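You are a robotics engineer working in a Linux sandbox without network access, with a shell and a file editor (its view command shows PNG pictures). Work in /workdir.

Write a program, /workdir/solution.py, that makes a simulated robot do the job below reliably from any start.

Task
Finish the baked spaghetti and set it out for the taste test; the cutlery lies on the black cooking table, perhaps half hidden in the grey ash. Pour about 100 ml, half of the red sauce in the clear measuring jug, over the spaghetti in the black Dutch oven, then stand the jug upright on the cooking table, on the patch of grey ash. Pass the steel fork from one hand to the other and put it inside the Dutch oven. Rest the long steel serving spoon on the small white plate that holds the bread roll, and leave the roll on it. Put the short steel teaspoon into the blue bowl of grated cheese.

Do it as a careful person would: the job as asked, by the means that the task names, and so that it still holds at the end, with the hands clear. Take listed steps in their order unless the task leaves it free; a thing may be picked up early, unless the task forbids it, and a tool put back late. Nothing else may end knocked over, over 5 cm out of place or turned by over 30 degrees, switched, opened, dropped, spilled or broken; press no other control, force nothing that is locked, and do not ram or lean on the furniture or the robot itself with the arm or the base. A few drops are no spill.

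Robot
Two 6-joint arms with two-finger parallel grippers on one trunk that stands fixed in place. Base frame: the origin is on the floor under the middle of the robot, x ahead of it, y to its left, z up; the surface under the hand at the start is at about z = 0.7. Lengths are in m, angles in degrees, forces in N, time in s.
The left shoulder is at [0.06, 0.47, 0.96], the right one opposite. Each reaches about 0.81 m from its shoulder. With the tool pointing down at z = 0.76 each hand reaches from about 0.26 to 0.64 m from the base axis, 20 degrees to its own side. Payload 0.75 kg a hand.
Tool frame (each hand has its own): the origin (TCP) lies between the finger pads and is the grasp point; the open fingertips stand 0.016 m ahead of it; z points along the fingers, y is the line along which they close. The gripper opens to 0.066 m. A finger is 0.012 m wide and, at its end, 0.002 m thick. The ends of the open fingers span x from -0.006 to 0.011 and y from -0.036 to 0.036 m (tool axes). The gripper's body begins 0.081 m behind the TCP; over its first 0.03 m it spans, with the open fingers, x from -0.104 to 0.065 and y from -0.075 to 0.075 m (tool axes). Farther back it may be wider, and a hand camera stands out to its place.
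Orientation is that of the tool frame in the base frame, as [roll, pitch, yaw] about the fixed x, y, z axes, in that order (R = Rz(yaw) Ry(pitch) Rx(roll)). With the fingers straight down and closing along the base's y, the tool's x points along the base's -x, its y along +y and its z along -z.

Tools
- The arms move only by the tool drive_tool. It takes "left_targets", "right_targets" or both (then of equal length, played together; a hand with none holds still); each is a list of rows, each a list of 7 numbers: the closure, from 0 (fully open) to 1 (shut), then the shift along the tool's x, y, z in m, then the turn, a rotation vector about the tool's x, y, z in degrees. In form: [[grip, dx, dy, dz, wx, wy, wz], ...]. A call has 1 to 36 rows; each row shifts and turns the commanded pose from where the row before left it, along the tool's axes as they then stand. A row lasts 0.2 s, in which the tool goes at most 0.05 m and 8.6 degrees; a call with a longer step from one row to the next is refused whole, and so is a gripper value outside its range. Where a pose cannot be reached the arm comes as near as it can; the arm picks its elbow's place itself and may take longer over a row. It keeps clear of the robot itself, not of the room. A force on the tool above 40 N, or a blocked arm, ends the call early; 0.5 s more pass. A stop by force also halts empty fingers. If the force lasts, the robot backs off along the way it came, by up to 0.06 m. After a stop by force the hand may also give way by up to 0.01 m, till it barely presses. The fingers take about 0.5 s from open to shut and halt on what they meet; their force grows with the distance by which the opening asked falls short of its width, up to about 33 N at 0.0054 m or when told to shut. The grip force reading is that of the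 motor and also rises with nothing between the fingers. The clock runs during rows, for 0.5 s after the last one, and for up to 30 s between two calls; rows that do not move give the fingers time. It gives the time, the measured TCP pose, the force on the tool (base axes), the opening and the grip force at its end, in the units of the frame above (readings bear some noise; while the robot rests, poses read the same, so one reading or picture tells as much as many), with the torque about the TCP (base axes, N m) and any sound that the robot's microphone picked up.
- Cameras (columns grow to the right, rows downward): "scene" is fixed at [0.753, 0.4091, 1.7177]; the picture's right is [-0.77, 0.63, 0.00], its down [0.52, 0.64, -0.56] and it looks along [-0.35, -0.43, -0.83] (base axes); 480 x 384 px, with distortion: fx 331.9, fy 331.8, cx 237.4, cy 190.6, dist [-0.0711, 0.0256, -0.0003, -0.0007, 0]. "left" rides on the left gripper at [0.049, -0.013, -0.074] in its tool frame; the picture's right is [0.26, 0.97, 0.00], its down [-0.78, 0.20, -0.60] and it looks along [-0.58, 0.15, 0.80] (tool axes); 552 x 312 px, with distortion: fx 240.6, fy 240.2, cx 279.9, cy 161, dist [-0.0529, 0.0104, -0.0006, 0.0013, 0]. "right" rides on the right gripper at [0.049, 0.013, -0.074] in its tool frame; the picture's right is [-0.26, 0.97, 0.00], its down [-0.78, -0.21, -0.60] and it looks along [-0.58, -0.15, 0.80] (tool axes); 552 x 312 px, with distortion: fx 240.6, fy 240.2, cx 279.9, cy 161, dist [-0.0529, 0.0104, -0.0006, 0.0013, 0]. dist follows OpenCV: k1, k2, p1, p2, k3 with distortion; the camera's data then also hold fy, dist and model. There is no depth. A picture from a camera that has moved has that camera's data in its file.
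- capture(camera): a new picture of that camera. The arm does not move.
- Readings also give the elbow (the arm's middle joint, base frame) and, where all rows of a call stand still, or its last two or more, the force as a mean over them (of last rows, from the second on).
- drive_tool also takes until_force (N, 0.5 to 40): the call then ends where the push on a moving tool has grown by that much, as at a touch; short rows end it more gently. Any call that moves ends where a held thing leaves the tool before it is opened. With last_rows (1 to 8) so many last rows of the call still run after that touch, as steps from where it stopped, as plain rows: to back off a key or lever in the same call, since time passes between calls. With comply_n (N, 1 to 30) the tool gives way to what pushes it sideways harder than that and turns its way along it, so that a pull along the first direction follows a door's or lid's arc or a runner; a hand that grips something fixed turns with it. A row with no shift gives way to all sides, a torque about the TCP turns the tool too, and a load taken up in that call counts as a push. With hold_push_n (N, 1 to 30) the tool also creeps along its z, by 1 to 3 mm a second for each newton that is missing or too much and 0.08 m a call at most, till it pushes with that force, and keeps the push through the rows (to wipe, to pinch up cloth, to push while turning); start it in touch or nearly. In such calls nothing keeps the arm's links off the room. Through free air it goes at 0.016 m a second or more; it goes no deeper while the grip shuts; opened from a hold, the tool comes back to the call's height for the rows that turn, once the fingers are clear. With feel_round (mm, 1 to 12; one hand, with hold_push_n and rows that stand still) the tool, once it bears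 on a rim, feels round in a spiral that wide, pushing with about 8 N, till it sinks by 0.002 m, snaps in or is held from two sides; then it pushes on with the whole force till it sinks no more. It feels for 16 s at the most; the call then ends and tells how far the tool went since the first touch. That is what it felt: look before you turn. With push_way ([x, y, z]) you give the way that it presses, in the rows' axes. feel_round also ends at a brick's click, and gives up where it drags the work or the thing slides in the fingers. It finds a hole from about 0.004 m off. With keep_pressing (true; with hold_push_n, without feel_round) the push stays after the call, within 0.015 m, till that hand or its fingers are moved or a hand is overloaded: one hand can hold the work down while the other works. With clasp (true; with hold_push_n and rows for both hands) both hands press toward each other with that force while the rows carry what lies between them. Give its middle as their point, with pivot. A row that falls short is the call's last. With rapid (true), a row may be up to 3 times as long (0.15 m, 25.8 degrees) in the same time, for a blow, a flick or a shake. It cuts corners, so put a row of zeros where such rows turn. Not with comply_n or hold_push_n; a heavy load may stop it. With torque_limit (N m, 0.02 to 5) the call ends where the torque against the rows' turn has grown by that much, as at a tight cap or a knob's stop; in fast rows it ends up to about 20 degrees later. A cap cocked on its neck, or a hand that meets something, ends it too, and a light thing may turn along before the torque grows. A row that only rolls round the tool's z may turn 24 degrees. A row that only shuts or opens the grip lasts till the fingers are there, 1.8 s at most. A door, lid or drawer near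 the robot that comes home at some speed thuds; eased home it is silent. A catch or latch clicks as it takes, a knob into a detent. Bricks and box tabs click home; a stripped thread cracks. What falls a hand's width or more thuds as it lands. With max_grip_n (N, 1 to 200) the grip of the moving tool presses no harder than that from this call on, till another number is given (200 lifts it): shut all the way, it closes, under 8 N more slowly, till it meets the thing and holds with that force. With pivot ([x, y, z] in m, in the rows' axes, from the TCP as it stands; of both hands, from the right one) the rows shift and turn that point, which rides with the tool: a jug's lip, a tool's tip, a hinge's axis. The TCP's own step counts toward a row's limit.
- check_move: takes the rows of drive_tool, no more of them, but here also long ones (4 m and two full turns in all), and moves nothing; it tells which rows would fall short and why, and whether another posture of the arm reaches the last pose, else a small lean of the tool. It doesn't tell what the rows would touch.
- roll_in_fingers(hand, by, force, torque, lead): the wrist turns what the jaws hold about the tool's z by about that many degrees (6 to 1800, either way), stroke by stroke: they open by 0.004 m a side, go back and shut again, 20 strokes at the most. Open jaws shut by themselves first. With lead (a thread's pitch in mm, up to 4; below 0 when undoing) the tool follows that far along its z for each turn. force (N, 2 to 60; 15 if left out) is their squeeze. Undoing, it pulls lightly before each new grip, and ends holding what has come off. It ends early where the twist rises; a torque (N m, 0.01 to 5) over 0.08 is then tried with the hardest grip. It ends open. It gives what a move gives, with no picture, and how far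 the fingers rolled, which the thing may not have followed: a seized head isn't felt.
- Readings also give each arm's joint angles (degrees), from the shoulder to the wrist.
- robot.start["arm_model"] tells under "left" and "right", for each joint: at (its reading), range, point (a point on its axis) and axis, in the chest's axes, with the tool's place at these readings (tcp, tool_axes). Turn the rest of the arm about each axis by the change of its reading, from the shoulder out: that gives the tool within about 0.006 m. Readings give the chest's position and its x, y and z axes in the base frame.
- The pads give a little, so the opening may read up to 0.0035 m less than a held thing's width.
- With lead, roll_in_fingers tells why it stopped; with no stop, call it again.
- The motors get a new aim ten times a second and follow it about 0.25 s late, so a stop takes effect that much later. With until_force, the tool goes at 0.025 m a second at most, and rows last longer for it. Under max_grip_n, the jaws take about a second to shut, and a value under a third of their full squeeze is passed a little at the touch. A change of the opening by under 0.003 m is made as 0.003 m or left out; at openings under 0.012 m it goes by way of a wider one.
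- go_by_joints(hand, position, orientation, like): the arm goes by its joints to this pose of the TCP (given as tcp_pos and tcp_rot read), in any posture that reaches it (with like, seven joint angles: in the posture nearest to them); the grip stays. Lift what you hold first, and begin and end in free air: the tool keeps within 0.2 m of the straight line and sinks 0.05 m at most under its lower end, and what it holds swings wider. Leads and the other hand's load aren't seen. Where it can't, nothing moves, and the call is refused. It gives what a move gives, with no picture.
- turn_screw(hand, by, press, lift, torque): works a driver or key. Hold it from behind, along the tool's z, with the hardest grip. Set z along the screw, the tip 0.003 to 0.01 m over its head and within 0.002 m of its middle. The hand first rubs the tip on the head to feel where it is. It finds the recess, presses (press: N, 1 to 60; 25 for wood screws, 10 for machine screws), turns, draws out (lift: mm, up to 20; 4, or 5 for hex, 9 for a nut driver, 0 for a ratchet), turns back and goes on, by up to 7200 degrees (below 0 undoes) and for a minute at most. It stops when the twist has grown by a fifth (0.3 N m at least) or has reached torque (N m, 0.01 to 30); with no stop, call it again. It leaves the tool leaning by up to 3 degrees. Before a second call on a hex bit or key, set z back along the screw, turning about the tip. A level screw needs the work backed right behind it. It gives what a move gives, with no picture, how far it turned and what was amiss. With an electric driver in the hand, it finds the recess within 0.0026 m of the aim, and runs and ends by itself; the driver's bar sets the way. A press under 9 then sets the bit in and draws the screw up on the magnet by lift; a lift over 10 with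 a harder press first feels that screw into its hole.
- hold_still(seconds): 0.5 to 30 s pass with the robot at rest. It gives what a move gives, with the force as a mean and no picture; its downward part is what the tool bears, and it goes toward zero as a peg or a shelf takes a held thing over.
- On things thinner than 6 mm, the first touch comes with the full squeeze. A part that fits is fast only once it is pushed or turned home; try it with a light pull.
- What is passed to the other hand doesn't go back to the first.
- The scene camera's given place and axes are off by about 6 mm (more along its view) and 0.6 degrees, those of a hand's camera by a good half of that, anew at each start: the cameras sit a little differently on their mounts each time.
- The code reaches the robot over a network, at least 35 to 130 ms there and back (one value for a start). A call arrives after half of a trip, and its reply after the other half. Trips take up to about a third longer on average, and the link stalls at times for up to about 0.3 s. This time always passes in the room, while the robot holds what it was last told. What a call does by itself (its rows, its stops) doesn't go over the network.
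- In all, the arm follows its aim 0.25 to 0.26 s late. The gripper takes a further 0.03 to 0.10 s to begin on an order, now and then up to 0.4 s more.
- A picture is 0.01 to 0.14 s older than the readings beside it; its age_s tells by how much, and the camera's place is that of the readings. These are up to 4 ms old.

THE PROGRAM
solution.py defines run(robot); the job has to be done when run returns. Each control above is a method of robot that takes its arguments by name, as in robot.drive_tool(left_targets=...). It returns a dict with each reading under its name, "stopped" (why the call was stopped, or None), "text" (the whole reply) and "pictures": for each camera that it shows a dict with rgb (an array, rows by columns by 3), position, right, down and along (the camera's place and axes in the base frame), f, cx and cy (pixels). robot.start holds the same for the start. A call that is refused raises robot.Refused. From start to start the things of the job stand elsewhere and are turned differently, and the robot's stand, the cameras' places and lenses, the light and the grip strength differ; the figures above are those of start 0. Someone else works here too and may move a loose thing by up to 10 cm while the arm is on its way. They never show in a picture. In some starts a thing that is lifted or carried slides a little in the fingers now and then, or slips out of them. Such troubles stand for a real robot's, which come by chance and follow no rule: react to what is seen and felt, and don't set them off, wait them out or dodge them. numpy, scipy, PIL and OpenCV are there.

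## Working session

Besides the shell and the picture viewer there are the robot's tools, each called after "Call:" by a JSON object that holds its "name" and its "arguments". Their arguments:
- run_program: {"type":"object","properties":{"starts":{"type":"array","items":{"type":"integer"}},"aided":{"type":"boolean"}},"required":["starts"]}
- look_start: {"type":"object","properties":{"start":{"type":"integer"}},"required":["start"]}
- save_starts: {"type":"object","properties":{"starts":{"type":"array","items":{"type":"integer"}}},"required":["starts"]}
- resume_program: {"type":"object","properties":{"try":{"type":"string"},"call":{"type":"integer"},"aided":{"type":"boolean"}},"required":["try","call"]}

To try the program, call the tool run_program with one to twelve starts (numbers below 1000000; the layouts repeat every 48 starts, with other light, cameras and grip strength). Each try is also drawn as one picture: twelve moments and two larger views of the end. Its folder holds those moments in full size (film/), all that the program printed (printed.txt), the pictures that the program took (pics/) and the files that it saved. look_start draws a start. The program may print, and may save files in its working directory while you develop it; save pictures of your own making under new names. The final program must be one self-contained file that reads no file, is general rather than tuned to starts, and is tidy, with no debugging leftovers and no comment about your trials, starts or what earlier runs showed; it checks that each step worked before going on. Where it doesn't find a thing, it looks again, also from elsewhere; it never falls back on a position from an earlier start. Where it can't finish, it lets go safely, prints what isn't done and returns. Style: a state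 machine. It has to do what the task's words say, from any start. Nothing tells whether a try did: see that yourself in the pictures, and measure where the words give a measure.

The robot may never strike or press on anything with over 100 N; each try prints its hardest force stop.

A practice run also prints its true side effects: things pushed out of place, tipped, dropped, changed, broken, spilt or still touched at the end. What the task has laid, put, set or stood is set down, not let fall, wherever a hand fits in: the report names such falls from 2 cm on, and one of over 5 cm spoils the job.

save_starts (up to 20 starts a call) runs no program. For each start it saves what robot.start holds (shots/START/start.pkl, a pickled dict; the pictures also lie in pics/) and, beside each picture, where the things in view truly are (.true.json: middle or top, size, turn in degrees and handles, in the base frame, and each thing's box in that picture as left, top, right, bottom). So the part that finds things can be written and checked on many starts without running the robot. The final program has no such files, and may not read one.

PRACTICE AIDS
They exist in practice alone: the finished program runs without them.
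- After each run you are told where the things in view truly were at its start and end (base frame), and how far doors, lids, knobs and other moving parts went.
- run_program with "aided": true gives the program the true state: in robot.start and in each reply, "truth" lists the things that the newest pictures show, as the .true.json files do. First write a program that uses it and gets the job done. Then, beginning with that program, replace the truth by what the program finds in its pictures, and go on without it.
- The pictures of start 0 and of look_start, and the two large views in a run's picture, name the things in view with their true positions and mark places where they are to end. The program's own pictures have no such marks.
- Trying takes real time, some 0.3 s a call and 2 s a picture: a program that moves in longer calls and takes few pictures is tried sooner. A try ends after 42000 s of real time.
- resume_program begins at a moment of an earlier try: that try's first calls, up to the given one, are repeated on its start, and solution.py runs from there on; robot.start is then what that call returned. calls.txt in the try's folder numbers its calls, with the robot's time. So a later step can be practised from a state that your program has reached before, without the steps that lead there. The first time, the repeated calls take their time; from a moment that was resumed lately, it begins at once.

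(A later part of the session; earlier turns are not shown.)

```bash
cd /workdir && cat src/f_finding.py src/g_watch.py
```

```text
# ------------------------------------------------------------------ finding things

BLURS = (0.6, 1.2, 2.4, 4.8)


def edge_support(view, shape, poses, blur):
    """For each pose and outline point, how well the picture's edges run along the outline."""
    points = carry(poses, shape.outline)
    here = view.project(points)
    onward = view.project(carry(poses, shape.outline + 0.002 * shape.tangents))
    return (pick(view.edges(blur), here) * doubled(onward - here)).sum(-1)


def colour_support(view, shape, poses):
    return sum(weight * view.sample(view.colour(colour), carry(poses, points)).mean(-1)
               for colour, points, weight in shape.patches)


def in_sight(view, shape, pose):
    """The share of a thing's outline that lies in the open part of a picture."""
    return view.sample(view.open_view, carry(pose, shape.outline)).mean()


def support(views, shape, poses, step=0.0):
    """How well the pictures bear out each of the poses, which lie `step` apart."""
    total = np.zeros(poses.shape[:-2])
    for view in views:
        pixels = step * view.K[0, 0] / np.linalg.norm(view.eye - poses.reshape(-1, 4, 4)[0, :3, 3])
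        blur = BLURS[np.searchsorted((1.3, 2.6, 5.2), pixels)]
        total += edge_support(view, shape, poses, blur).mean(-1) + 0.15 * colour_support(view, shape, poses)
    return total


def refine(views, shape, pose, reach=0.008):
    """The best pose within about `reach` of the given one, in the plane on which the thing rests."""
    views = [view for view in views if in_sight(view, shape, pose) > 0.15]
    step = reach / 2
    while step > 0.0002:
        span = np.arange(-2, 3) * step
        x, y, yaw = combinations(span, span, np.degrees(span / shape.lever) if shape.lever else [0])
        poses = pose @ shift(x, y, 0) @ turn("z", yaw)
        pose = poses[np.argmax(support(views, shape, poses, step) - 1e-3 * np.hypot(x, y))]
        step /= 2.2
    return pose


def refine_freely(views, shape, pose, about, spread):
    """The best pose near the given one in space. `spread` tells by how much the thing may well have
    shifted (m) along the axes of the frame `about` and turned (degrees) round them."""
    spread = np.r_[spread[:3], np.radians(spread[3:])]
    chance, best, size = np.random.default_rng(0), np.zeros((1, 6)), 1.0
    for count in (2400, 800, 600, 400, 400, 400):
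        changes = np.vstack([best, best[np.arange(count) % len(best)] + size * chance.standard_normal((count, 6))])
        poses = about @ nudged(np.eye(4), changes * spread) @ inverse(about) @ pose
        scores = support(views, shape, poses, 0.4 * size * spread[:3].max()) - 0.004 * len(views) * (changes ** 2).sum(1)
        best, size = changes[np.argsort(-scores)[:count // 60]], size * 0.5
    return poses[scores.argmax()]


def finger_offset(views):
    """By how much the open fingers seem to be off their place, in the pictures of one hand's camera."""
    view = copy.copy(views[0])
    view.fields = {blur: np.mean([edge_field(other.rgb, np.float32(1), blur) for other in views], 0) for blur in BLURS}
    seen = refine_freely([view], SHAPES["fingers"], view.true_tool, view.true_tool, (0.005, 0.005, 0.006, 0, 0, 0))
    return (inverse(view.true_tool) @ seen)[:3, 3]


def evidence(views, shape, pose, least_sight=0.3):
    """The mean support of a pose in the pictures that show it, as a share of what is usual,
    and how many whole sightings these pictures make."""
    sight = sum(in_sight(view, shape, pose) for view in views)
    return float(support(views, shape, pose[None])[0] / max(sight, least_sight) / shape.usual), sight


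def peaks(scores, poses, count, spacing):
    """The best poses that lie apart from each other."""
    scores, found = scores.copy(), []
    for _ in range(count):
        found.append(poses[np.argmax(scores)])
        scores[np.linalg.norm(poses[:, :2, 3] - found[-1][:2, 3], axis=1) < spacing] = -np.inf
    return found


def rival(view, shape, pose):
    """The best of the poses to which a thing may have been pushed from the given one."""
    step = 0.005
    offsets = level_grid((-0.11, -0.11), (0.111, 0.111), step, 0.0).reshape(-1, 3)
    poses = shift(offsets[np.linalg.norm(offsets, axis=1) > 0.012]) @ pose
    scores = np.concatenate([support([view], shape, part, step) for part in np.array_split(poses, 8)])
    found = np.array([refine([view], shape, peak, step) for peak in peaks(scores, poses, 4, 0.015)])
    return found[support([view], shape, found).argmax()]


def find_by_colour(views, shape, low, high):
    """The pose of a thing whose origin lies between the given corners."""
    poses = shift(level_grid(low, high, 0.008, TABLE_Z).reshape(-1, 3))
    sight = sum(view.sample(view.open_view, carry(poses, shape.outline[::8])).mean(-1) for view in views)
    scores = sum(colour_support(view, shape, poses) for view in views) / (sight + 1)
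    found = [refine(views, shape, pose, 0.012) for pose in peaks(scores, poses, 3, 0.03)]
    return max(found, key=lambda pose: evidence(views, shape, pose, 1.0)[0])


def find_handle(views, shape, pose):
    """The jug's pose with its handle, and whether it clearly beats other turns of the jug."""
    yaws = np.arange(0, 360, 3.0)
    poses = pose @ turn("z", yaws)
    scores = support(views, shape, poses, 0.002)
    best = np.argmax(scores)
    others = scores[np.abs(wrap(yaws - yaws[best])) > 25]
    return refine(views, shape, poses[best], 0.003), scores[best] - others.max() > 3 * others.std()


class EdgeStack:
    """The edges of several pictures, laid on levels just above the table and averaged."""

    STEP = 0.0015
    LEVELS = np.array([0.003, 0.008, 0.013, 0.018])

    def __init__(self, views, low, high):
        self.grid = level_grid(low, high, self.STEP, TABLE_Z)
        self.fields = []
        for level in self.LEVELS:
            total, sight = 0, 0
            for view in views:
                points = self.grid + level * UP
                pixels = view.project(points)
                steep = np.clip(2 * unit(view.eye - points)[..., 2] - 0.7, 0, 1).astype(np.float32)
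                total = total + edge_field(pick(view.rgb, pixels), steep * pick(view.uncluttered, pixels), 0.8)
                sight = sight + steep * pick(view.open_view, pixels)
            self.fields.append(total / (sight + 0.7)[..., None])

    def candidates(self, shape, count):
        """The poses in which a shape's outline gathers the most edges."""
        pad = int(np.abs(shape.outline).max() / self.STEP) + 6
        fields = [np.pad(np.clip(field, -0.8, 0.8).transpose(2, 0, 1), ((0, 0), (pad, pad), (pad, pad))) for field in self.fields]
        rows, columns = self.grid.shape[:2]
        levels = np.abs(shape.outline[:, 2:] - self.LEVELS).argmin(1)
        poses, scores = [], []
        for yaw in np.arange(0, 360, 0.0035 * 57.3 / shape.lever):
            spin = turn("z", yaw)
            cells = np.round(carry(spin, shape.outline)[:, :2] / self.STEP).astype(int) + pad
            wanted = doubled(carry(spin, shape.tangents)[:, 1::-1])
            total = np.zeros((rows, columns), np.float32)
            for (i, j), level, (c, s) in list(zip(cells, levels, wanted))[::2]:
                for part, weight in zip(fields[level], (c, s)):
                    cv2.scaleAdd(part[i:i + rows, j:j + columns], weight, total, total)
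            tops = np.flatnonzero(total == cv2.dilate(total, np.ones((15, 15))))
            tops = tops[np.argsort(-total.flat[tops])[:4]]
            poses += [shift(self.grid.reshape(-1, 3)[k]) @ spin for k in tops]
            scores += list(total.flat[tops])
        poses, scores, found = np.array(poses), np.array(scores), []
        for _ in range(count):
            found.append(poses[np.argmax(scores)])
            distance, angle = apart(poses, found[-1])
            scores[(distance < 0.015) & (angle < 20)] = -np.inf
        return np.array(found)


def find_by_edges(views, shape, stack):
    """The pose of a piece of cutlery, and whether it clearly beats all others."""
    poses = np.array([refine(views, shape, pose, 0.003) for pose in stack.candidates(shape, 5)])
    strengths = np.array([evidence(views, shape, pose, 1.0)[0] for pose in poses])
    best = poses[strengths.argmax()]
    distance, angle = apart(poses, best)
    return best, strengths.max() > 1.25 * strengths[(distance > 0.012) | (angle > 8)].max(initial=0)


def hulls(thing, pose):
    """Clouds of points whose convex hulls together cover what is opaque of a thing."""
    points = carry(pose, thing.shape.surface)
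    x, _, z = thing.shape.surface.T
    if thing.name == "jug":
        return [points[(z < 0.045) & (x < 0.06)]]
    if thing.name in CUTLERY:
        return [points[x < 0.3 * thing.shape.lever], points[x > 0.25 * thing.shape.lever]]
    return [points]


def ash_spots(views, table):
    """Spots on the ash, and their costs: for the share of the jug's foot that would miss it, and for the way from its middle."""
    step = 0.005
    grid = level_grid(table[:2, 3] + (0, -0.45), table[:2, 3] + (TABLE_DEPTH, 0), step, TABLE_Z)
    sights = [view.sample(view.uncluttered, grid) for view in views]
    seen = sum(sights) > 0.9
    light = sum(view.sample(view.rgb, grid)[..., 0] * sight for view, sight in zip(views, sights)) / np.maximum(sum(sights), 0.9)
    threshold, _ = cv2.threshold(light[seen].astype(np.uint8), 0, 1, cv2.THRESH_OTSU)
    foot = cv2.getStructuringElement(cv2.MORPH_ELLIPSE, (int(2 * JUG_FOOT / step),) * 2).astype(float)
    ash, known = (ndimage.convolve(layer.astype(float), foot, mode="constant") for layer in (seen & (light > threshold), seen))
    cover = (ash / np.maximum(known, 0.5 * foot.sum()))[::3, ::3]
    spots, cover = grid[::3, ::3][cover > 0.5], cover[cover > 0.5]
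    return spots, (1 - cover) / 0.035 + (np.linalg.norm(spots - cover @ spots / cover.sum(), axis=1) / 0.04) ** 2



# ------------------------------------------------------------------ looking

class Lookout:
    """Moves the arms about, takes pictures and keeps the room's record up to date."""

    NEAR_CORNER, FAR_CORNER = np.array([0.21, -0.58]), np.array([0.68, 0.46])
    SLANTS = (0, 12, 24, 36, 48)
    # The least evidence that a thing lies where it was let go.
    AT_REST = {"jug": 0.5, "fork": 0.5, "serving spoon": 0.8, "teaspoon": 0.9}

    def __init__(self, robot):
        self.robot = robot
        self.left, self.right = self.arms = [Arm(robot, name) for name in ("left", "right")]
        self.room = Planner(self.arms)
        self.things = self.room.things
        self.map = TableMap(self.arms)
        self.views = []
        self.scene = View(robot.start["pictures"]["scene"])
        self.ash = None

    def go(self, arm, *goals):
        """Moves an arm to the first of the goals to which there is a free way."""
        for goal in goals:
            path = self.room.route(arm, goal)
            if path is not None:
                arm.follow(path, 0.7 if arm.held else 1.0)
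                return
        raise Setback(f"the {arm.name} arm has no free way")

    def park(self, arm):
        """Takes an arm out of the way, high over its own side."""
        rest = shift(0.28, arm.shoulder[1], 1.12) @ turn("y", 180)
        if arm.held:
            rest = rest @ turn("z", np.clip(arm.joints(arm.read)[5], -120, 120))
        if apart(arm.pose, rest)[0] > 0.04:
            self.go(arm, rest)

    def snap(self, arm):
        """Takes a picture with a hand's camera and finds from where it was taken."""
        view = View(self.robot.capture(camera=arm.name)["pictures"][arm.name], arm)
        view = view.without([cloud for hand in self.arms if hand.held
                             for cloud in hulls(hand.held, hand.pose @ inverse(hand.held.grip))])
        self.map.add(view)
        return view

    def look(self, arm, points, distance, earlier):
        """Takes a picture of the points from a direction in which the earlier views have not seen them."""
        if not arm.held:
            arm.asked_opening = FULL_OPENING
        self.park(self.room.other(arm))
        for farther in (0, 0.08, 0.16):
            poses = self.room.outlooks(arm, points, distance + farther, self.SLANTS, earlier)
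            if len(poses):
                self.go(arm, *poses[:12])
                return self.snap(arm)
        raise Setback(f"the {arm.name} hand finds no place to look from")

    def looker(self, spot):
        """The arm that is to look at a spot: the nearer one, unless the jug fills its camera's view."""
        arm = self.left if spot[1] > 0.04 else self.right
        return self.room.other(arm) if arm.held is self.things["jug"] else arm

    def look_at(self, shape, pose, earlier):
        """Takes a close picture of a thing."""
        points = carry(pose, shape.outline)
        distance = 0.1 + 1.1 * np.linalg.norm(points - points.mean(0), axis=1).max()
        return self.look(self.looker(pose[:3, 3]), points[::len(points) // 24 + 1], max(distance, 0.2), earlier)

    def look_over(self, low, high, level, count, earlier=()):
        """Adds pictures of a part of the table to the views."""
        points = level_grid(low, high, 0.04, level).reshape(-1, 3)
        arm = self.looker(points.mean(0))
        for k in range(count):
            self.views.append(self.look(arm, points, 0.36 if k < 3 else 0.3, [*self.views, *earlier]))

    def survey(self):
        """Looks over the whole table and finds the things on it."""
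        for arm in self.arms if self.views else ():
            self.park(arm)
        wanted = [thing for thing in self.things.values() if thing.grip is None and not (thing.done and thing.name in CUTLERY)]
        for thing in wanted:
            thing.pose = thing.last_seen = None
        earlier, self.views = self.views[-8:], []
        self.look_over((0.24, 0.02), (0.66, 0.44), 0.705, 6, earlier)
        self.look_over((0.24, -0.14), (0.62, 0.16), 0.74, 3, earlier)
        self.look_over((0.26, -0.52), (0.62, -0.16), 0.83, 2, earlier)
        if not self.room.table.standing:
            self.calibrate()
            self.find(self.room.table)
        for thing in wanted:
            self.find(thing)
        if self.ash is None:
            self.ash = ash_spots(self.cleared(self.views), self.room.table.pose)

    def seek(self, things):
        """Looks for things round the place where they were last."""
        spot, self.views = np.clip(things[0].last_seen[:2], self.NEAR_CORNER + 0.09, self.FAR_CORNER - 0.09), []
        for thing in things:
            thing.last_seen = None
        self.look_over(spot - 0.14, spot + 0.15, TABLE_Z + things[0].shape.height / 2, 3)
        for thing in things:
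            self.find(thing)

    def calibrate(self):
        """Finds where each hand's camera truly sits, by where it sees the open fingers."""
        for arm in self.arms:
            own = [view for view in self.views if view.arm is arm]
            arm.remount(finger_offset(own))
            for view in own:
                view.place(difference(view.tool, view.pose @ inverse(arm.mount)))
        self.map.adjust()

    def cleared(self, views, thing=None):
        """The views with only the bare table and the given thing left in them."""
        clouds = [cloud for other in self.things.values() if other.standing and other is not thing for cloud in hulls(other, other.pose)]
        return [view.without(clouds, self.room.table.pose) for view in views]

    def search(self, thing):
        """A thing's most likely pose, the evidence for it, and whether it clearly beats all other poses."""
        shape, views, distinct = thing.shape, [view.without() for view in self.views], True
        if thing.name == "table":
            pose = find_by_colour(views, shape, (0.17, 0.30), (0.36, 0.52))
        elif thing.name == "oven":
            pose = find_by_colour(views, shape, self.NEAR_CORNER, self.FAR_CORNER)
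        elif thing.name in CUTLERY:
            views, corner = self.cleared(views, thing), self.room.table.centre
            stack = EdgeStack(views, (corner[0], -0.16), (corner[0] + TABLE_DEPTH, corner[1]))
            pose, distinct = find_by_edges(views, shape, stack)
        else:
            oven = self.things["oven"]
            views = [view.without(hulls(oven, oven.pose)) for view in views]
            pose = find_by_colour(views, shape, self.NEAR_CORNER, self.FAR_CORNER)
            if thing.name == "jug":
                pose, distinct = find_handle(views, shape, pose)
        strength, sight = evidence(views, shape, pose)
        return pose, strength * (sight > 1.2), distinct

    def find(self, thing):
        """Finds a thing in the pictures, and looks more closely as long as they leave a doubt.
        A piece of cutlery that is not found does not keep the other things from being sought."""
        for looks in range(5):
            if looks:
                self.views.append(self.look_at(thing.shape, pose, self.views))
            pose, strength, distinct = self.search(thing)
            if strength > 0.7 - 0.04 * looks and (distinct or looks > 2):
                thing.pose, thing.strength, thing.absences = pose, min(strength, 1.0), 0
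                return
        if thing.name not in CUTLERY:
            raise Setback(f"the {thing.name} was not found")
        thing.absences += 1
        print(f"The {thing.name} was not found on the table.")

    def confirm(self, thing, views, reach):
        """Sharpens a thing's pose with fresh pictures. The last of them must not show that it has gone."""
        if thing.name in CUTLERY:
            views = self.cleared(views, thing)
        pose = refine(views, thing.shape, thing.pose, reach)
        strength, sight = evidence(views[-1:], thing.shape, pose)
        here, there = support(views[-1:], thing.shape, np.array([pose, rival(views[-1], thing.shape, pose)]))
        if sight > 0.25 and (strength < 0.25 * thing.strength or there > 1.3 * here):
            raise Setback(f"the {thing.name} is not where it was", thing)
        thing.pose = pose

    def follow_oven(self):
        """Checks the oven's place with the scene camera; a hand that is over it sees too little of it."""
        oven, view = self.things["oven"], View(self.robot.capture(camera="scene")["pictures"]["scene"])
        before, now = (find_by_colour([v], oven.shape, oven.centre[:2] - 0.13, oven.centre[:2] + 0.13) for v in (self.scene, view))
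        if evidence([view], oven.shape, now)[0] > 0.8 and apart(now, np.array([before, oven.pose]))[0].min() > 0.032:
            self.scene, oven.pose = view, now
            raise Setback("the oven has been moved")

    def verify(self, thing, arm):
        """Checks in pictures that a thing is where a hand has just let it go."""
        views, spread = [], (0.008, 0.008, 0.007, 8, 5, 8) if thing.name in CUTLERY else (0.006, 0.006, 0.002, 0, 0, 5)
        shape = FORK_TINES if thing.name == "fork" else thing.shape
        for looks in range(3):
            views.append(self.look_at(shape, thing.pose, views) if looks else self.snap(arm))
            pose = refine_freely(views[-1:], shape, thing.pose, thing.pose @ shift(shape.outline.mean(0)), spread)
            strength, sight = evidence(views[-1:], shape, pose)
            if sight > 0.3 and strength > self.AT_REST[thing.name]:
                return
        thing.absences += 1
        raise Setback(f"the {thing.name} is not seen where it was put", thing)
```

```bash
cd /workdir && cat src/h_sauce.py src/i_handling.py src/ii_pouring.py src/j_job.py
```

```text
# ------------------------------------------------------------------ measuring the sauce

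class Gauge:
    """Measures the sauce in the held jug by fitting its outline in the pictures of the hand's camera.

    The unknowns are the shift and the turn of the jug in the hand, and the volume (ml).
    """

    SPOUT, WEIR = np.array([-0.0715, 0.0, 0.145]), np.array([-0.063, 0.0, 0.145])
    HEIGHTS = np.linspace(SAUCE_BOTTOM, 0.145, 141)
    SPREAD = np.r_[0.003, 0.0025, 0.003, np.radians([2.0, 2.0, 1.0]), 200.0]
    POINT_WEIGHT = 0.35

    def __init__(self, grip, volume):
        self.in_hand = inverse(grip) @ shift(0, 0, 0.1)
        self.state = np.r_[np.zeros(6), volume]

    @property
    def volume(self):
        return self.state[-1]

    @property
    def grip(self):
        return inverse(self.jug_in_hand(self.state))

    def jug_in_hand(self, state):
        return nudged(self.in_hand, state[:6]) @ shift(0, 0, -0.1)

    @classmethod
    def volume_under(cls, up, level):
        """The volume inside the jug below a plane, which is given in the jug's frame."""
        radii = sauce_radius(cls.HEIGHTS)
        chord = np.clip((level - up[2] * cls.HEIGHTS) / (max(np.hypot(up[0], up[1]), 0.02) * radii), -1, 1)
        areas = radii ** 2 * (np.arccos(-chord) + chord * np.sqrt(1 - chord ** 2))
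        return (areas[1:] + areas[:-1]).sum() / 2 * (cls.HEIGHTS[1] - cls.HEIGHTS[0]) * 1e6

    @classmethod
    def tilt_for(cls, volume):
        """The tilt at which the jug keeps just this volume."""
        def kept(tilt):
            up = turn("y", tilt)[:3, 2]
            return cls.volume_under(up, up @ cls.WEIR)
        return optimize.brentq(lambda tilt: kept(tilt) - np.clip(volume, 5, 900), 0, 89)

    def body(self, up, volume):
        """Points on the edges of the sauce, in the jug's frame."""
        level = optimize.brentq(lambda level: self.volume_under(up, level) - np.clip(volume, 5, 900), -0.1, 0.2)
        depth, radius = level - up[2] * SAUCE_BOTTOM, sauce_radius(SAUCE_BOTTOM)
        wet = np.degrees(np.arccos(np.clip(-depth / max(np.hypot(up[0], up[1]) * radius, 1e-6), -1, 1)))
        outward = heading(bearing(-up) + np.linspace(-wet, wet, 61))
        foot, wall = radius * outward + SAUCE_BOTTOM * UP, UP + SAUCE_FLARE * outward
        rise = np.clip((level - foot @ up) / np.maximum(wall @ up, 1e-3), 0, self.HEIGHTS[-1])
        return np.vstack([foot, foot + rise[:, None] * wall])

    def outline(self, view, state):
        """The corners of the sauce's outline as slopes of the camera's rays, and the sides' outward normals."""
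        jug = view.true_tool @ self.jug_in_hand(state)
        points = view.local(carry(jug, self.body(jug[2, :3], state[-1])))
        slopes = points[:, :2] / points[:, 2:]
        corners = slopes[cv2.convexHull(slopes.astype(np.float32), returnPoints=False)[:, 0]]
        return corners, unit(np.roll(corners, -1, 0) - corners) @ [[0, -1], [1, 0]]

    def border(self, view, state, reach):
        """Where the red ends in the picture, sought within `reach` pixels across the expected outline."""
        corners, _ = self.outline(view, state)
        points, tangents = resampled(np.vstack([corners, corners[:1]]), 4 / view.K[0, 0])
        offsets = np.arange(-reach - 2, reach + 2.1, 0.5) / view.K[0, 0]
        lines = points[:, None] + offsets[:, None] * (tangents @ [[0, -1], [1, 0]])[:, None]
        pixels = view.to_pixels(np.dstack([lines, np.ones(lines.shape[:2])]))
        red = pick(cv2.GaussianBlur(view.rgb.astype(np.float32) @ np.float32([1, -2, 1]), (0, 0), 0.8), pixels)
        clear = pick(view.open_view, pixels) > 0.99
        drop = (red[:, :-6] - red[:, 6:]) * (clear[:, :-6] & clear[:, 6:])
        best = drop.argmax(1)
        weight = np.maximum(drop - 0.6 * drop.max(1, keepdims=True), 0) * (np.abs(np.arange(drop.shape[1]) - best[:, None]) < 6)
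        found = (weight[..., None] * lines[:, 3:-3]).sum(1) / (weight.sum(1)[:, None] + 1e-9)
        sure = (drop.max(1) > 0.2 * np.percentile(red[:, :4], 75)) & (clear.mean(1) > 0.8)
        return found[sure]

    def fit(self, views, volume):
        """The unknowns that suit pictures of the sauce, from a guess at its volume,
        and the least length of outline (pixels) that fits in one of them."""
        def misses(state, borders):
            parts = []
            for view, border in zip(views, borders):
                corners, normals = self.outline(view, state)
                parts.append((border @ normals.T - (corners * normals).sum(1)).max(1) * view.K[0, 0])
            return parts

        def residuals(state, borders, scale):
            miss = np.concatenate(misses(state, borders))
            softened = np.sign(miss) * scale * np.sqrt(np.log1p((miss / scale) ** 2))
            return np.r_[self.POINT_WEIGHT * softened, (state - self.state) / self.SPREAD]

        state = np.r_[self.state[:6], volume]
        for reach in (20, 12, 6, 3):
            borders = [self.border(view, state, reach) for view in views]
            state = optimize.least_squares(residuals, state, args=(borders, reach / 3), x_scale=self.SPREAD, max_nfev=15).x
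        return state, min(4 * (np.abs(miss) < 1).sum() for miss in misses(state, borders))

    def read(self, views):
        """Measures the sauce in pictures of one and the same volume; tells whether they showed it well enough."""
        state, length = max((self.fit(views, self.volume * share) for share in (1.3, 1.0, 0.75, 0.5)), key=lambda fit: fit[1])
        if length >= 120:
            self.state = state
        return length >= 120


# ------------------------------------------------------------------ handling

class Hands(Lookout):
    """Picks things up, passes them on and sets them down."""

    APPROACH, CLOSE, NUDGE = 0.075, 0.03, 0.015

    def __init__(self, robot):
        super().__init__(robot)
        self.sauce = 2 * PORTION

    def check_holds(self):
        """Checks by the latest readings that both hands still hold what they held."""
        reply = max((arm.reply for arm in self.arms), key=lambda reply: reply["clock"])
        for arm in self.arms:
            arm.note(reply)
            arm.check_hold()

    def close_in(self, arm, thing, grip, grips, locate):
        """Brings the open fingers round a thing and shuts them. On the way `locate` is given the hand's
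        pictures, to correct the thing's pose. After a miss the fingers reach in farther."""
        grip, views = grip @ shift(0, 0, 0.002 * min(thing.misses, 3)), []
        arm.asked_opening = grips.opening
        self.go(arm, withdrawn(thing.pose @ grip, self.APPROACH))
        for distance, within in ((self.APPROACH, 0.006), (self.CLOSE, 0.004), (0.0, 0.0025)):
            if views:
                arm.settle(withdrawn(thing.pose @ grip, distance), within)
            for _ in range(4):
                before = thing.pose @ grip
                views.append(self.snap(arm))
                locate(views)
                arm.settle(withdrawn(thing.pose @ grip, distance), within)
                if apart(before, thing.pose @ grip)[0] < 0.004:
                    break
                del views[:-1]
        self.check_holds()
        self.grasp(arm, thing, grip, grips)

    def grasp(self, arm, thing, grip, grips):
        """Shuts the fingers on a thing, which comes to lie midway between them."""
        offset = (inverse(thing.pose @ grip) @ arm.pose)[:3, 3]
        arm.set_opening(0.0)
        if not grips.widths[0] <= arm.opening <= grips.widths[1]:
            thing.misses += 1
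            arm.set_opening(grips.opening)
            raise Setback(f"the {arm.name} hand did not get hold of the {thing.name}")
        arm.held, arm.grips, thing.grip, thing.misses = thing, grips, grip @ shift(offset * [1, 0, 1]), 0

    def take(self, thing, move, grips):
        """Picks a thing up from the table."""
        arm = move.arm
        self.park(self.room.other(arm))
        self.close_in(arm, thing, move.grip, grips, lambda views: self.confirm(thing, views, 0.01 / len(views)))
        arm.follow(line(arm.pose, raised(arm.pose, 0.03)), 0.2, free=False)

    def put(self, move, holder=None):
        """Sets the held thing down; `holder` is what it is set on, if that is not the table."""
        arm, thing, goal = move.arm, move.arm.held, move.goal
        self.park(self.room.other(arm))
        self.go(arm, raised(goal @ thing.grip, self.APPROACH))
        view = self.snap(arm)
        if holder:
            if holder.name == "oven":
                self.follow_oven()
            rest = inverse(holder.pose) @ goal
            self.confirm(holder, [view], 0.008)
            goal = holder.pose @ rest
        arm.settle(raised(goal @ thing.grip, 0.015), 0.003)
        if holder is self.things["plate"]:
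            goal = self.slide_in(arm, goal)
        arm.follow(line(arm.pose, raised(goal @ thing.grip, -0.003 * (thing.name == "jug"))), 0.09, free=False)
        thing.pose = goal
        self.let_go(arm)

    def slide_in(self, arm, pose):
        """Moves the spoon sideways, just above the plate, to where it cannot slide off the rim, and returns that pose.
        This nudges the roll aside."""
        plate, roll, across = self.things["plate"], self.things["roll"], pose[:3, 1]
        nudge = shift(self.NUDGE * across * np.sign((plate.centre - pose[:3, 3]) @ across))
        above = raised(pose @ arm.held.grip, 0.005)
        arm.follow(through(arm.pose, above, nudge @ above), 0.09, free=False)
        roll.pose = nudge @ roll.pose
        return nudge @ pose

    def let_go(self, arm):
        arm.held.grip = arm.held = None
        arm.set_opening(arm.grips.release)
        self.back_off(arm)

    def back_off(self, arm):
        """Draws an empty hand back along its fingers, as far as the arm reaches."""
        path = line(arm.pose, withdrawn(arm.pose, self.APPROACH))
        leeway = arm.reach(path)
        path = path[np.logical_and.accumulate(leeway > min(leeway[0], 0) - 3)]
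        if len(path) > 1:
            arm.follow(path, 0.35, free=False)

    def carry_out(self, thing, move, holder=None):
        """Makes a planned move of a thing. If there is none, further plans make do with less room."""
        if move is None:
            self.room.margin /= 2
            raise Setback(f"there is no way to move the {thing.name}")
        if move.arm.held is not thing:
            self.take(thing, move, GRIPS[thing.name])
        self.put(move, holder)

    def bring_within_reach(self, thing, takers):
        """Puts a thing down where one of the takers can pick it up."""
        goals, costs = self.room.stopovers(thing, takers)
        self.carry_out(thing, self.room.best_move(thing, self.arms, GRIPS[thing.name], goals, costs))

    def put_away(self, arm):
        """Puts what a hand holds on a free place, or failing that lowers it on to what is under it."""
        with contextlib.suppress(Setback):
            self.carry_out(arm.held, self.room.best_move(arm.held, [arm], GRIPS[arm.held.name], *self.room.free_places(arm.held)))
        if arm.held:
            path = line(arm.pose, raised(arm.pose, -0.5))
            free = self.room.clearance(arm, path, self.room.obstacles(), load=arm.load, floor=TABLE_Z) > 0
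            path = path[np.logical_and.accumulate(free)]
            if len(path) > 1:
                arm.follow(path, 0.2, free=False)
            arm.held.pose = arm.pose @ inverse(arm.held.grip)
            self.let_go(arm)

    def pass_fork(self):
        """The right hand takes the fork from the left."""
        giver, taker, fork = self.left, self.right, self.left.held
        move = self.room.handover()
        if move is None:
            raise Setback("there is no room to pass the fork")
        if apart(giver.pose, move.goal @ fork.grip)[0] > 0.02:
            self.park(taker)
            self.go(giver, move.goal @ fork.grip)
        giver.settle(move.goal @ fork.grip, 0.008)
        self.snap(giver)
        fork.pose = expected = giver.pose @ inverse(fork.grip)

        def locate(views):
            seen = refine_freely([view.whole() for view in views], FORK_HANDLE, expected, giver.pose, (0.005, 0.004, 0.004, 0, 2, 1))
            fork.pose = shift(((seen - expected) @ move.grip)[:3, 3]) @ expected

        self.close_in(taker, fork, move.grip, PASSING_GRIPS, locate)
        giver.held = None
        giver.set_opening(GRIPS["fork"].opening)
        self.back_off(giver)
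        self.check_holds()
        self.room.fork_passed = True


class Pouring:
    """One visit of the jug to the oven. The jug is tipped to the tilt at which it keeps the wanted volume,
    and back to a lesser tilt, at which the sauce is measured."""

    MEASURING_TILTS = (52, 42, 32, 47)

    def __init__(self, hands):
        self.hands, self.arm, self.jug = hands, hands.right, hands.things["jug"]
        self.direction = hands.room.pouring_direction(self.jug.grip)[1]
        if self.direction is None:
            raise Setback("the jug cannot be tipped over the oven")
        self.gauge = Gauge(self.jug.grip, hands.sauce)
        self.tilt, self.lead = 0.0, 0.0

    def path(self, tilts):
        return self.hands.room.pouring_poses(self.direction, tilts) @ self.jug.grip

    def tip(self, tilt, pace):
        self.arm.follow(self.path(np.linspace(self.tilt, tilt, int(abs(tilt - self.tilt)) + 2)), pace)
        self.tilt = tilt

    def picture(self, tilt):
        self.tip(tilt, 0.25)
        self.arm.wait(0.8)
        return self.hands.snap(self.arm)

    def measure(self, views=()):
        """Measures the sauce, with further pictures as long as these do not show it well."""
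        for tilt in self.MEASURING_TILTS:
            views = [*views[-1:], self.picture(tilt)]
            if self.gauge.read(views):
                self.jug.grip, self.jug.shape, self.hands.sauce = self.gauge.grip, jug_shape(self.gauge.volume), self.gauge.volume
                return
        raise Setback("the sauce in the jug cannot be measured")

    def pour_off(self, amount):
        """Pours so many ml, and learns by how much the tilt has to lead the computed one."""
        tilt = Gauge.tilt_for(self.gauge.volume - amount) + self.lead
        self.tip(Gauge.tilt_for(self.gauge.volume) + self.lead - 3, 0.2)
        self.tip(tilt, 0.05)
        self.arm.wait(3.5)
        self.measure()
        self.lead = np.clip(tilt - Gauge.tilt_for(self.gauge.volume), -10, 10)


# ------------------------------------------------------------------ the job

class State(enum.Enum):
    """Each state's value is the name of the job's method that does its work and returns the next state."""

    SURVEY = "survey"
    SEEK = "seek"
    MAKE_ROOM = "make_room"
    TAKE_JUG = "take_jug"
    POUR = "pour"
    STAND_JUG = "stand_jug"
    TAKE_FORK = "take_fork"
    PASS_FORK = "pass_fork"
    LAY_CUTLERY = "lay_cutlery"
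    RECOVER = "recover"
    FINISH = "finish"
    END = None


class Job:
    MOST_VISITS, MOST_SURVEYS = 12, 4
    SAUCE_TOLERANCE = 8.0
    # Besides setbacks, pictures that show too little make the fits fail.
    TROUBLES = (Setback, ValueError, IndexError, cv2.error)

    def __init__(self, robot):
        self.hands = Hands(robot)
        self.room, self.things, (self.left, self.right) = self.hands.room, self.hands.things, self.hands.arms
        self.jug, self.fork = self.things["jug"], self.things["fork"]
        self.ash_places = self.sauce_to_keep = self.setback = None
        self.poured = False

    def run(self):
        for arm in self.hands.arms:
            arm.take_command()
        state, visits = State.SURVEY, Counter()
        while state is not State.END:
            visits[state] += 1
            if visits[state] > (self.MOST_SURVEYS if state is State.SURVEY else self.MOST_VISITS):
                state = State.FINISH
            try:
                state = getattr(self, state.value)()
            except (*self.TROUBLES, self.hands.robot.Refused) as setback:
                print(f"{state.name}: {setback}")
                self.setback, state = setback, State.RECOVER
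        undone = ["pouring the sauce"] * (not self.poured) + ["passing the fork"] * (not self.room.fork_passed)
        undone += [f"placing the {name}" for name in ("jug", *CUTLERY) if not self.things[name].done]
        print("Not done: " + ", ".join(undone) if undone else "The job is done.")

    def missing(self):
        return [thing for thing in self.things.values() if thing.pose is None and not thing.lost]

    def open_pieces(self):
        """The cutlery that is still to be laid, in its order."""
        return [thing for thing in map(self.things.get, CUTLERY) if not (thing.done or thing.pose is None)]

    def next_step(self):
        """The first step that is still open."""
        if self.missing():
            return State.SURVEY if any(thing.last_seen is None for thing in self.missing()) else State.SEEK
        if not self.jug.done and self.ash_places is None:
            return State.MAKE_ROOM
        if not self.poured:
            return State.POUR if self.right.held is self.jug and self.right.opening > POURING_GRIPS.widths[0] else State.TAKE_JUG
        if not self.jug.done:
            return State.STAND_JUG
        if self.fork in self.open_pieces() and not self.room.fork_passed:
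            return State.PASS_FORK if self.left.held is self.fork else State.TAKE_FORK
        return State.LAY_CUTLERY if self.open_pieces() else State.FINISH

    def survey(self):
        self.ash_places = None
        self.hands.survey()
        return self.next_step()

    def seek(self):
        if self.missing() != [self.jug]:
            self.ash_places = None
        self.hands.seek(self.missing())
        return self.next_step()

    def make_room(self):
        """Sets aside the cutlery that the jug would stand on, or keep the hands from, once it is on the ash."""
        for arm in self.hands.arms:
            if arm.held and arm.held is not self.jug:
                self.hands.put_away(arm)
        places, aside = self.room.ash_plan(self.hands.ash)
        if aside:
            self.hands.carry_out(*aside)
        else:
            self.ash_places = places
        return self.next_step()

    def take_jug(self):
        takers = {self.right: self.room.pouring_grips()}
        move = self.room.best_pick(self.jug, takers) if self.jug.standing else None
        if move is None:
            self.hands.bring_within_reach(self.jug, takers)
        else:
            self.hands.take(self.jug, move, takers[self.right])
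        return self.next_step()

    def pour(self):
        pouring = Pouring(self.hands)
        self.hands.park(self.left)
        self.hands.go(self.right, pouring.path([0])[0])
        self.hands.follow_oven()
        try:
            pouring.measure([pouring.picture(34)])
            if self.sauce_to_keep is None:
                self.sauce_to_keep = self.hands.sauce - (PORTION + self.hands.sauce / 2) / 2
            for share in (0.55, 0.97, 1, 1, 1):
                if self.hands.sauce > self.sauce_to_keep + self.SAUCE_TOLERANCE:
                    pouring.pour_off(share * (self.hands.sauce - self.sauce_to_keep))
            self.poured = self.hands.sauce <= self.sauce_to_keep + self.SAUCE_TOLERANCE
        finally:
            if self.right.held:
                pouring.tip(0, 0.45)
        return self.next_step()

    def stand_jug(self):
        """Only the left hand reaches the ash; the right one leaves the jug for it between the arms."""
        move = self.room.best_move(self.jug, [self.left], GRIPS["jug"], *self.ash_places, self.room.loose_pieces())
        if move is None:
            if self.right.held is not self.jug:
                self.ash_places = None
            self.hands.bring_within_reach(self.jug, {self.left: GRIPS["jug"]})
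        else:
            self.hands.carry_out(self.jug, move)
            self.hands.verify(self.jug, move.arm)
            self.jug.done = True
        return self.next_step()

    def take_fork(self):
        takers = self.room.takers(self.fork)
        move = self.room.best_pick(self.fork, takers)
        if move is None:
            self.hands.bring_within_reach(self.fork, takers)
        else:
            self.hands.take(self.fork, move, takers[self.left])
        return self.next_step()

    def pass_fork(self):
        self.hands.pass_fork()
        return self.next_step()

    def lay_cutlery(self):
        """Brings the next piece of cutlery to its place."""
        thing = self.open_pieces()[0]
        move = self.room.best_move(thing, self.room.layers(thing), GRIPS[thing.name], *self.room.homes(thing))
        if move is None:
            self.hands.bring_within_reach(thing, self.room.takers(thing))
        else:
            self.hands.carry_out(thing, move, self.things[HOMES[thing.name][0]])
            self.hands.verify(thing, move.arm)
            thing.done = True
        return self.next_step()

    def recover(self):
        """Takes empty hands back from what they were at, and drops from the record what is in doubt."""
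        thing = getattr(self.setback, "thing", None)
        cramped = [arm for arm in self.hands.arms if not arm.held and self.room.cramped(arm)]
        if thing:
            thing.forget()
        if thing is self.things["plate"]:
            self.things["roll"].forget()
        self.hands.check_holds()
        for arm in cramped:
            self.hands.back_off(arm)
        return State.SURVEY if isinstance(self.setback, Blocked) else self.next_step()

    def finish(self):
        """Leaves both hands empty and clear of everything."""
        for arm in sorted(self.hands.arms, key=lambda arm: arm.held is not None):
            with contextlib.suppress(*self.TROUBLES, self.hands.robot.Refused):
                if arm.held:
                    self.hands.put_away(arm)
                self.hands.park(arm)
        return State.END


def run(robot):
    Job(robot).run()
```

```bash
cd /workdir && cat dev/rec.py dev/nopour.py dev/dbg.py dev/rl.py dev/ed.py dev/t57.py dev/t58.py dev/t60.py dev/res.py; ls runs | tail -40
```

```text
import pickle,time
class Rec:
    def __init__(s,robot):
        s.r=robot;s.start=robot.start;s.Refused=robot.Refused;s.log=[('start',{},s.cl(robot.start))]
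    def cl(s,r): return {k:(v if k!='pictures' else {c:dict(p) for c,p in v.items()}) for k,v in r.items()}
    def __getattr__(s,n):
        def f(**k):
            r=getattr(s.r,n)(**k); s.log.append((n,k,dict(s.cl(r),wall=time.time()))); return r
        return f
    def save(s): pickle.dump(s.log,open('log.pkl','wb'))
np.set_printoptions(precision=1,suppress=True,linewidth=220)
def _fake(self,amount):
    self.hands.sauce-=amount
Pouring.pour_off=_fake
import time,traceback
def run(robot):
    robot=Rec(robot);job=Job(robot);W=job.hands;robot.marks=[];t0=time.time()
    def mark(tag):
        robot.log.append(('mark',{},dict(tag=tag,things={k:(None if t.pose is None else t.pose.copy(),None if t.grip is None else t.grip.copy(),t.done) for k,t in W.things.items()},
            held=[a.held and a.held.name for a in W.arms],pose=[a.pose for a in W.arms],mount=[a.mount for a in W.arms],w=[a.error_weights for a in W.arms],table=W.room.table.pose,ash=W.ash,sauce=W.sauce,
            lag=[a.lag.copy() for a in W.arms],strength={k:t.strength for k,t in W.things.items()})))
    def hook(o,n):
        f=getattr(o,n)
        def g(*a,**k):
            mark('>'+n)
            r=f(*a,**k);mark('<'+n);return r
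        setattr(o,n,g)
    for s in State:
        if s.value: hook(job,s.value)
    for n in ('take','put','grasp','let_go','verify','confirm','follow_oven'): hook(W,n)
    snap=W.snap
    def snap2(arm):
        v=snap(arm);robot.log[-1][2]['placed']=(v.error.copy(),v.located,arm.mount.copy(),arm.mask_margin,arm.held and (arm.held.name,arm.held.grip.copy()));return v
    W.snap=snap2
    try: job.run()
    except Exception: print(traceback.format_exc()[-900:])
    finally:
        print(' '.join(''.join(w[:2] for w in r['tag'][1:].split('_')) for n,a,r in robot.log if n=='mark' and r['tag'][0]=='>' and r['tag'][1:] in [s.value for s in State]),f'left {W.sauce:.0f} keep {job.sauce_to_keep or 0:.0f} real {time.time()-t0:.0f}')
        robot.save()
from lib import *
class Run:
    """a logged run of dev/dbg.py"""
    def __init__(s,run):
        s.log=load_log(run);s.rb=FakeRobot(s.log[0][2]);s.marks=[(k,r['tag']) for k,(n,a,r) in enumerate(s.log) if n=='mark']
    def find(s,tag,n=0): return [k for k,t in s.marks if t==tag][n]
    def arms(s,k):
        arms=[Arm(s.rb,n) for n in('left','right')]
        m=[r for n,a,r in s.log[:k+1] if n=='mark'][-1];rd=[r for n,a,r in s.log[:k+1] if 'left_tcp_pos' in r][-1]
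        for a,mo,w in zip(arms,m['mount'],m['w']): a.note(rd);a.mount=mo;a.error_weights=w;a.mask_margin=7
        return arms,m
    def room(s,k):
        arms,m=s.arms(k);P=Planner(arms);P.table.pose=m['table']
        for n,(p,g,d) in m['things'].items(): t=P.things[n];t.pose,t.grip,t.done=p,g,d
        for a,h in zip(arms,m['held']):
            if h: a.held=P.things[h];a.grips=GRIPS[h]
        P.ash=m['ash'];return P
    def view(s,k):
        n,a,r=s.log[k];cam=a['camera']
        if cam=='scene': v=View(r['pictures'][cam])
        else:
            arm=Arm(s.rb,cam);arm.note([r for n,a,r in s.log[:k+1] if 'left_tcp_pos' in r][-1]);e,loc,arm.mount,arm.mask_margin,held=r['placed']
            v=View(r['pictures'][cam],arm);v.place(e);v.located=loc;v.held=held
        v.k=k;v.name=cam;v.truth={t['name']:t for t in r.get('truth') or []};return v
    def snaps(s,a=0,b=None): return [k for k in range(a,b or len(s.log)) if s.log[k][0]=='capture']
    def views(s,a=0,b=None): return [s.view(k) for k in s.snaps(a,b)]
    def show(s,a,b,names=()):
        for k in range(a,min(b,len(s.log))):
            n,arg,r=s.log[k]
            if n=='mark': print(k,r['tag']);continue
            t=' '.join(f"{t['name'][:7]}{np.round(np.array(t['centre'])*1e3).astype(int)}t{t.get('tilt')}y{t.get('yaw')}" for t in r.get('truth') or [] if t['name'] in names)
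            if n=='capture': print(k,'cap',arg['camera'][0],int(r.get('placed',(0,0))[1]),t);continue
            h='left' if 'left_targets' in arg or arg.get('hand')=='left' else 'right'
            print(k,n[:4],h[0],len(arg.get(h+'_targets',[])),np.round(np.array(r[h+'_tcp_pos'])*1e3).astype(int),np.round(r[h+'_force']).astype(int),r[h+'_gripper_width'],r['stopped'] or '',r['text'].split('sound')[1][:60] if 'sound' in r['text'] else '')
def sub(p,*pairs):
    s=open(p).read()
    for a,b in pairs:
        assert s.count(a)==1,(p,a,s.count(a))
        s=s.replace(a,b)
    open(p,'w').write(s)
from rl import *
TN={'jug':'measuring jug','oven':'dutch oven','plate':'bread plate','bowl':'parmesan bowl'}
run,name,tag,n=sys.argv[1],sys.argv[2],sys.argv[3],int(sys.argv[4])
R=Run(run);a=R.find('>'+tag,n);b=[k for k,t in R.marks if k>a and t[1:] in [s.value for s in State]][0];H=Hands(R.rb);H.room=R.room(b);H.things=H.room.things
V=[v for v in R.views(a,b) if v.name!="scene"];V=[v.without(hulls(H.things[v.held[0]],v.true_tool@inverse(v.held[1]))) if v.held else v for v in V];t=[v.truth[TN.get(name,name)] for v in V if TN.get(name,name) in v.truth][0];th=H.things[name];th.pose=None
true=lying(*t['centre'][:2],t.get('yaw') or 0)@shift(-.015*(name=='jug'),0,0);print(t,len(V))
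for m in range(int(sys.argv[5]),len(V)+1):
    H.views=V[:m];p,s,d=H.search(th);W=H.cleared(H.views,th) if name in CUTLERY else H.views;q=refine(W,th.shape,true,.008)
    print(m,V[m-1].name[0],int(V[m-1].located),f'best {s:.2f} {d}',np.round(p[:2,3]*1e3),round(float(bearing(p[:3,0]))),'true',np.round(evidence(W,th.shape,q),2).tolist(),'last',np.round(evidence(W[-1:],th.shape,refine(W[-1:],th.shape,q,.004)),2).tolist())
ims=[]
for v,w in list(zip(V,W))[-6:]:
    im=bgr(v);im=(im*(.5+.5*w.uncluttered[...,None])).astype(np.uint8);dots(im,v,carry(q,th.shape.outline),(0,255,0));ims.append(im)
while len(ims)<6: ims.append(ims[0]*0)
cv2.imwrite('dev/v.png',np.vstack([np.hstack(ims[i:i+2]) for i in (0,2,4)]))
from rl import *
TN={'jug':'measuring jug','oven':'dutch oven','plate':'bread plate','bowl':'parmesan bowl','roll':'bread roll'}
for run in sys.argv[1:]:
    R=Run(run);b=R.find('<survey');H=Hands(R.rb);H.room=R.room(b);H.things=H.room.things;V=R.views(0,b)[:11];T={}
    for v in V: T.update(v.truth)
    for v in V:
        a=H.room.arms[v.name=='right'];cam=v.pose;v.arm.mount=a.mount;v.place(difference(v.tool,cam@inverse(a.mount)))
    M=TableMap(H.room.arms)
    for v in V: v.arm=H.room.arms[v.name=='right'];M.add(v)
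    H.views=V;o=run[4:].replace('start','')
    for t in H.things.values(): t.pose=None
    for n,th in H.things.items():
        p,s,d=H.search(th);t=T.get(TN.get(n,n));th.pose=p
        e=np.linalg.norm(carry(p,[[.015*(n=='jug'),0,0]])[0,:2]-t['centre'][:2])*1e3 if t else -1;y=abs(wrap(bearing(p[:3,0])-t['yaw'])) if t and th.shape.lever else 0
        o+=f" {n[:2]}{s:.2f}{'' if d else '?'}"+(f"[{e:.0f},{y:.0f}]" if e>12 or y>6 else '')
    print(o,flush=True)
from rl import *
TN={'jug':'measuring jug','oven':'dutch oven','plate':'bread plate','bowl':'parmesan bowl','roll':'bread roll'}
res={};ims=[]
for run in sys.argv[1:]:
    R=Run(run);H=Hands(R.rb)
    for i,(k,t) in enumerate(R.marks):
        if t in('>take','>put'): cur=t;n=0
        if t!='>confirm': continue
        a=R.log[k][2];k2,t2=R.marks[i+1];b=R.log[k2][2];failed=t2!='<confirm';n+=1
        if failed: b=R.log[R.marks[i+2][0]][2]
        name=[q for q in a['things'] if a['things'][q][0] is not None and (b['things'][q][0] is None or not np.array_equal(a['things'][q][0],b['things'][q][0]))]
        if not name: continue
        name=name[0];H.room=R.room(k);H.things=H.room.things;th=H.things[name];v=R.view([q for q in R.snaps(0,k) if R.log[q][1]['camera']!='scene'][-1]);sh=th.shape
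        if v.held: v=v.without(hulls(H.things[v.held[0]],v.true_tool@inverse(v.held[1])))
        v=H.cleared([v],th)[0] if name in CUTLERY else v;q=refine([v],sh,th.pose,.01/n) if failed else b['things'][name][0]
        e,sg=evidence([v],sh,q);w=rival(v,sh,q);s1,s2=support([v],sh,np.array([q,w]));eye=np.linalg.norm(v.eye-carry(q,sh.outline).mean(0))
        row=(e/a['strength'][name],sg,s2/max(s1,1e-3),apart(q,w)[0]*1e3,evidence([v],sh,w)[0],apart(q,th.pose)[0]*1e3)
        tr=v.truth.get(TN.get(name,name));err=tr and np.round((carry(q,[[.015*(name=='jug'),0,0]])[0,:2]-tr['centre'][:2])*1e3)
        if failed:
            print(run[9:],name,v.name[0],n,int(v.located),'e%.2f sight%.2f ratio%.2f @%.0f e2 %.2f moved%.0f'%row,'err',err)
            im=bgr(v);im=(im*(.6+.4*v.uncluttered[...,None])).astype(np.uint8);dots(im,v,carry(q,sh.outline),(0,255,0));dots(im,v,carry(w,sh.outline),(255,0,255));ims.append(im)
        else: res.setdefault((name,v.name[0] if name=='jug' else '',min(n,3)),[]).append(row)
for k,r in sorted(res.items()):
    r=np.array(r);print(k,len(r),'e min %.2f med %.2f'%(r[:,0].min(),np.median(r[:,0])),'sight %.2f-%.2f'%(r[:,1].min(),r[:,1].max()),'ratio',np.sort(r[:,2])[-3:].round(2).tolist(),'moved',np.sort(r[:,5])[-3:].round())
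while len(ims)<8: ims.append(ims[0]*0)
cv2.imwrite('dev/v.png',np.vstack([np.hstack(ims[i:i+2]) for i in (0,2,4,6)]))
import pickle
def restore(robot,run,k):
    """a Job as it was at entry k of a logged run"""
    log=pickle.load(open(f'/workdir/runs/{run}/log.pkl','rb'));now=robot.start
    class P:
        start=log[0][2];Refused=robot.Refused
        def __getattr__(s,n): return getattr(robot,n)
    job=Job(P());H=job.hands;m=[r for n,a,r in log[:k+1] if n=='mark'][-1]
    H.room.table.pose=m['table'];H.ash=m['ash'];H.sauce=m['sauce']
    for n,(p,g,d) in m['things'].items(): t=H.things[n];t.pose,t.grip,t.done,t.strength=p,g,d,m['strength'][n]
    for i,a in enumerate(H.arms):
        a.note(now);a.mount=m['mount'][i];a.error_weights=m['w'][i];a.mask_margin=7
        if m['held'][i]: a.held=H.things[m['held'][i]];a.grips=GRIPS[a.held.name];a.asked_opening=0.0
        if 'lag' in m: a.lag=m['lag'][i]
        rows=[np.array(arg[a.name+'_targets']) for n,arg,r in log[:k+1] if a.name+'_targets' in arg]
        j=max(q for q,(n,arg,r) in enumerate(log[:k+1]) if n=='go_by_joints' and arg['hand']==a.name);arg=log[j][1]
        C=make_pose(Rotation.from_euler('xyz',arg['orientation'],degrees=True).as_matrix(),arg['position'])
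        for n,arg,r in log[j:k+1]:
            for row in arg.get(a.name+'_targets',()): C=C@make_pose(Rotation.from_rotvec(row[4:],degrees=True).as_matrix(),row[1:4]);a.asked_opening=(1-row[0])*FULL_OPENING
        a.command=C
        if 'lag' not in m and a.held:
            a.lag[:,1]=np.clip(np.abs(a.joints(C)-a.joints(a.read)+a.SAG),.5*a.FRICTION,3*a.FRICTION)
    return job
def tr(robot,cam):
    T={}
    for c in (cam,'scene'): T.update({t['name']:t for t in robot.capture(camera=c).get('truth') or []})
    return T
def describe(T):
    s,p=T['serving spoon'],T['bread plate'];c=np.array(s['centre'])*1e3;P=np.array(p['centre'])*1e3;u=heading(s['yaw']);v=np.cross(UP,u)
    a,d=(P-c)@u,abs((P-c)@v);t=np.radians(s['tilt']);h=np.diff(s['foot_top_z'])[0]*500
    ps=np.linspace(0,max(t,1e-3),200);rs=np.sqrt(np.maximum(t*t-ps**2,0));k=np.argmin(abs(134*np.sin(ps)+28.5*np.sin(rs)+11*np.cos(t)-h))
    return f"a{a:.0f} d{d:.0f} rb{np.hypot(93-a,d):.0f} z{c[2]:.0f} tilt{s['tilt']} pitch{np.degrees(ps[k]):.1f} end{c[2]-700-134*np.sin(ps[k])-11*np.cos(t)-9*np.sin(rs[k]):.0f} plate{np.round(P)}y{p['yaw']}t{p['tilt']} roll{np.round(np.array(T['bread roll']['centre'])*1e3-P)}"
016_start23
016_start3
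017_start0
018_start0
018_start3
019_start0
019_start12
019_start18
019_start23
019_start3
019_start36
020_start9
021_start10
021_start18
021_start2
021_start26
021_start29
021_start3
021_start4
021_start41
021_start5
021_start6
021_start7
021_start9
022_start1
022_start10
022_start11
022_start13
022_start14
022_start29
022_start3
022_start41
022_start5
022_start7
022_start8
022_start9
023_start9
024_start9
025_start9
026_start9
```

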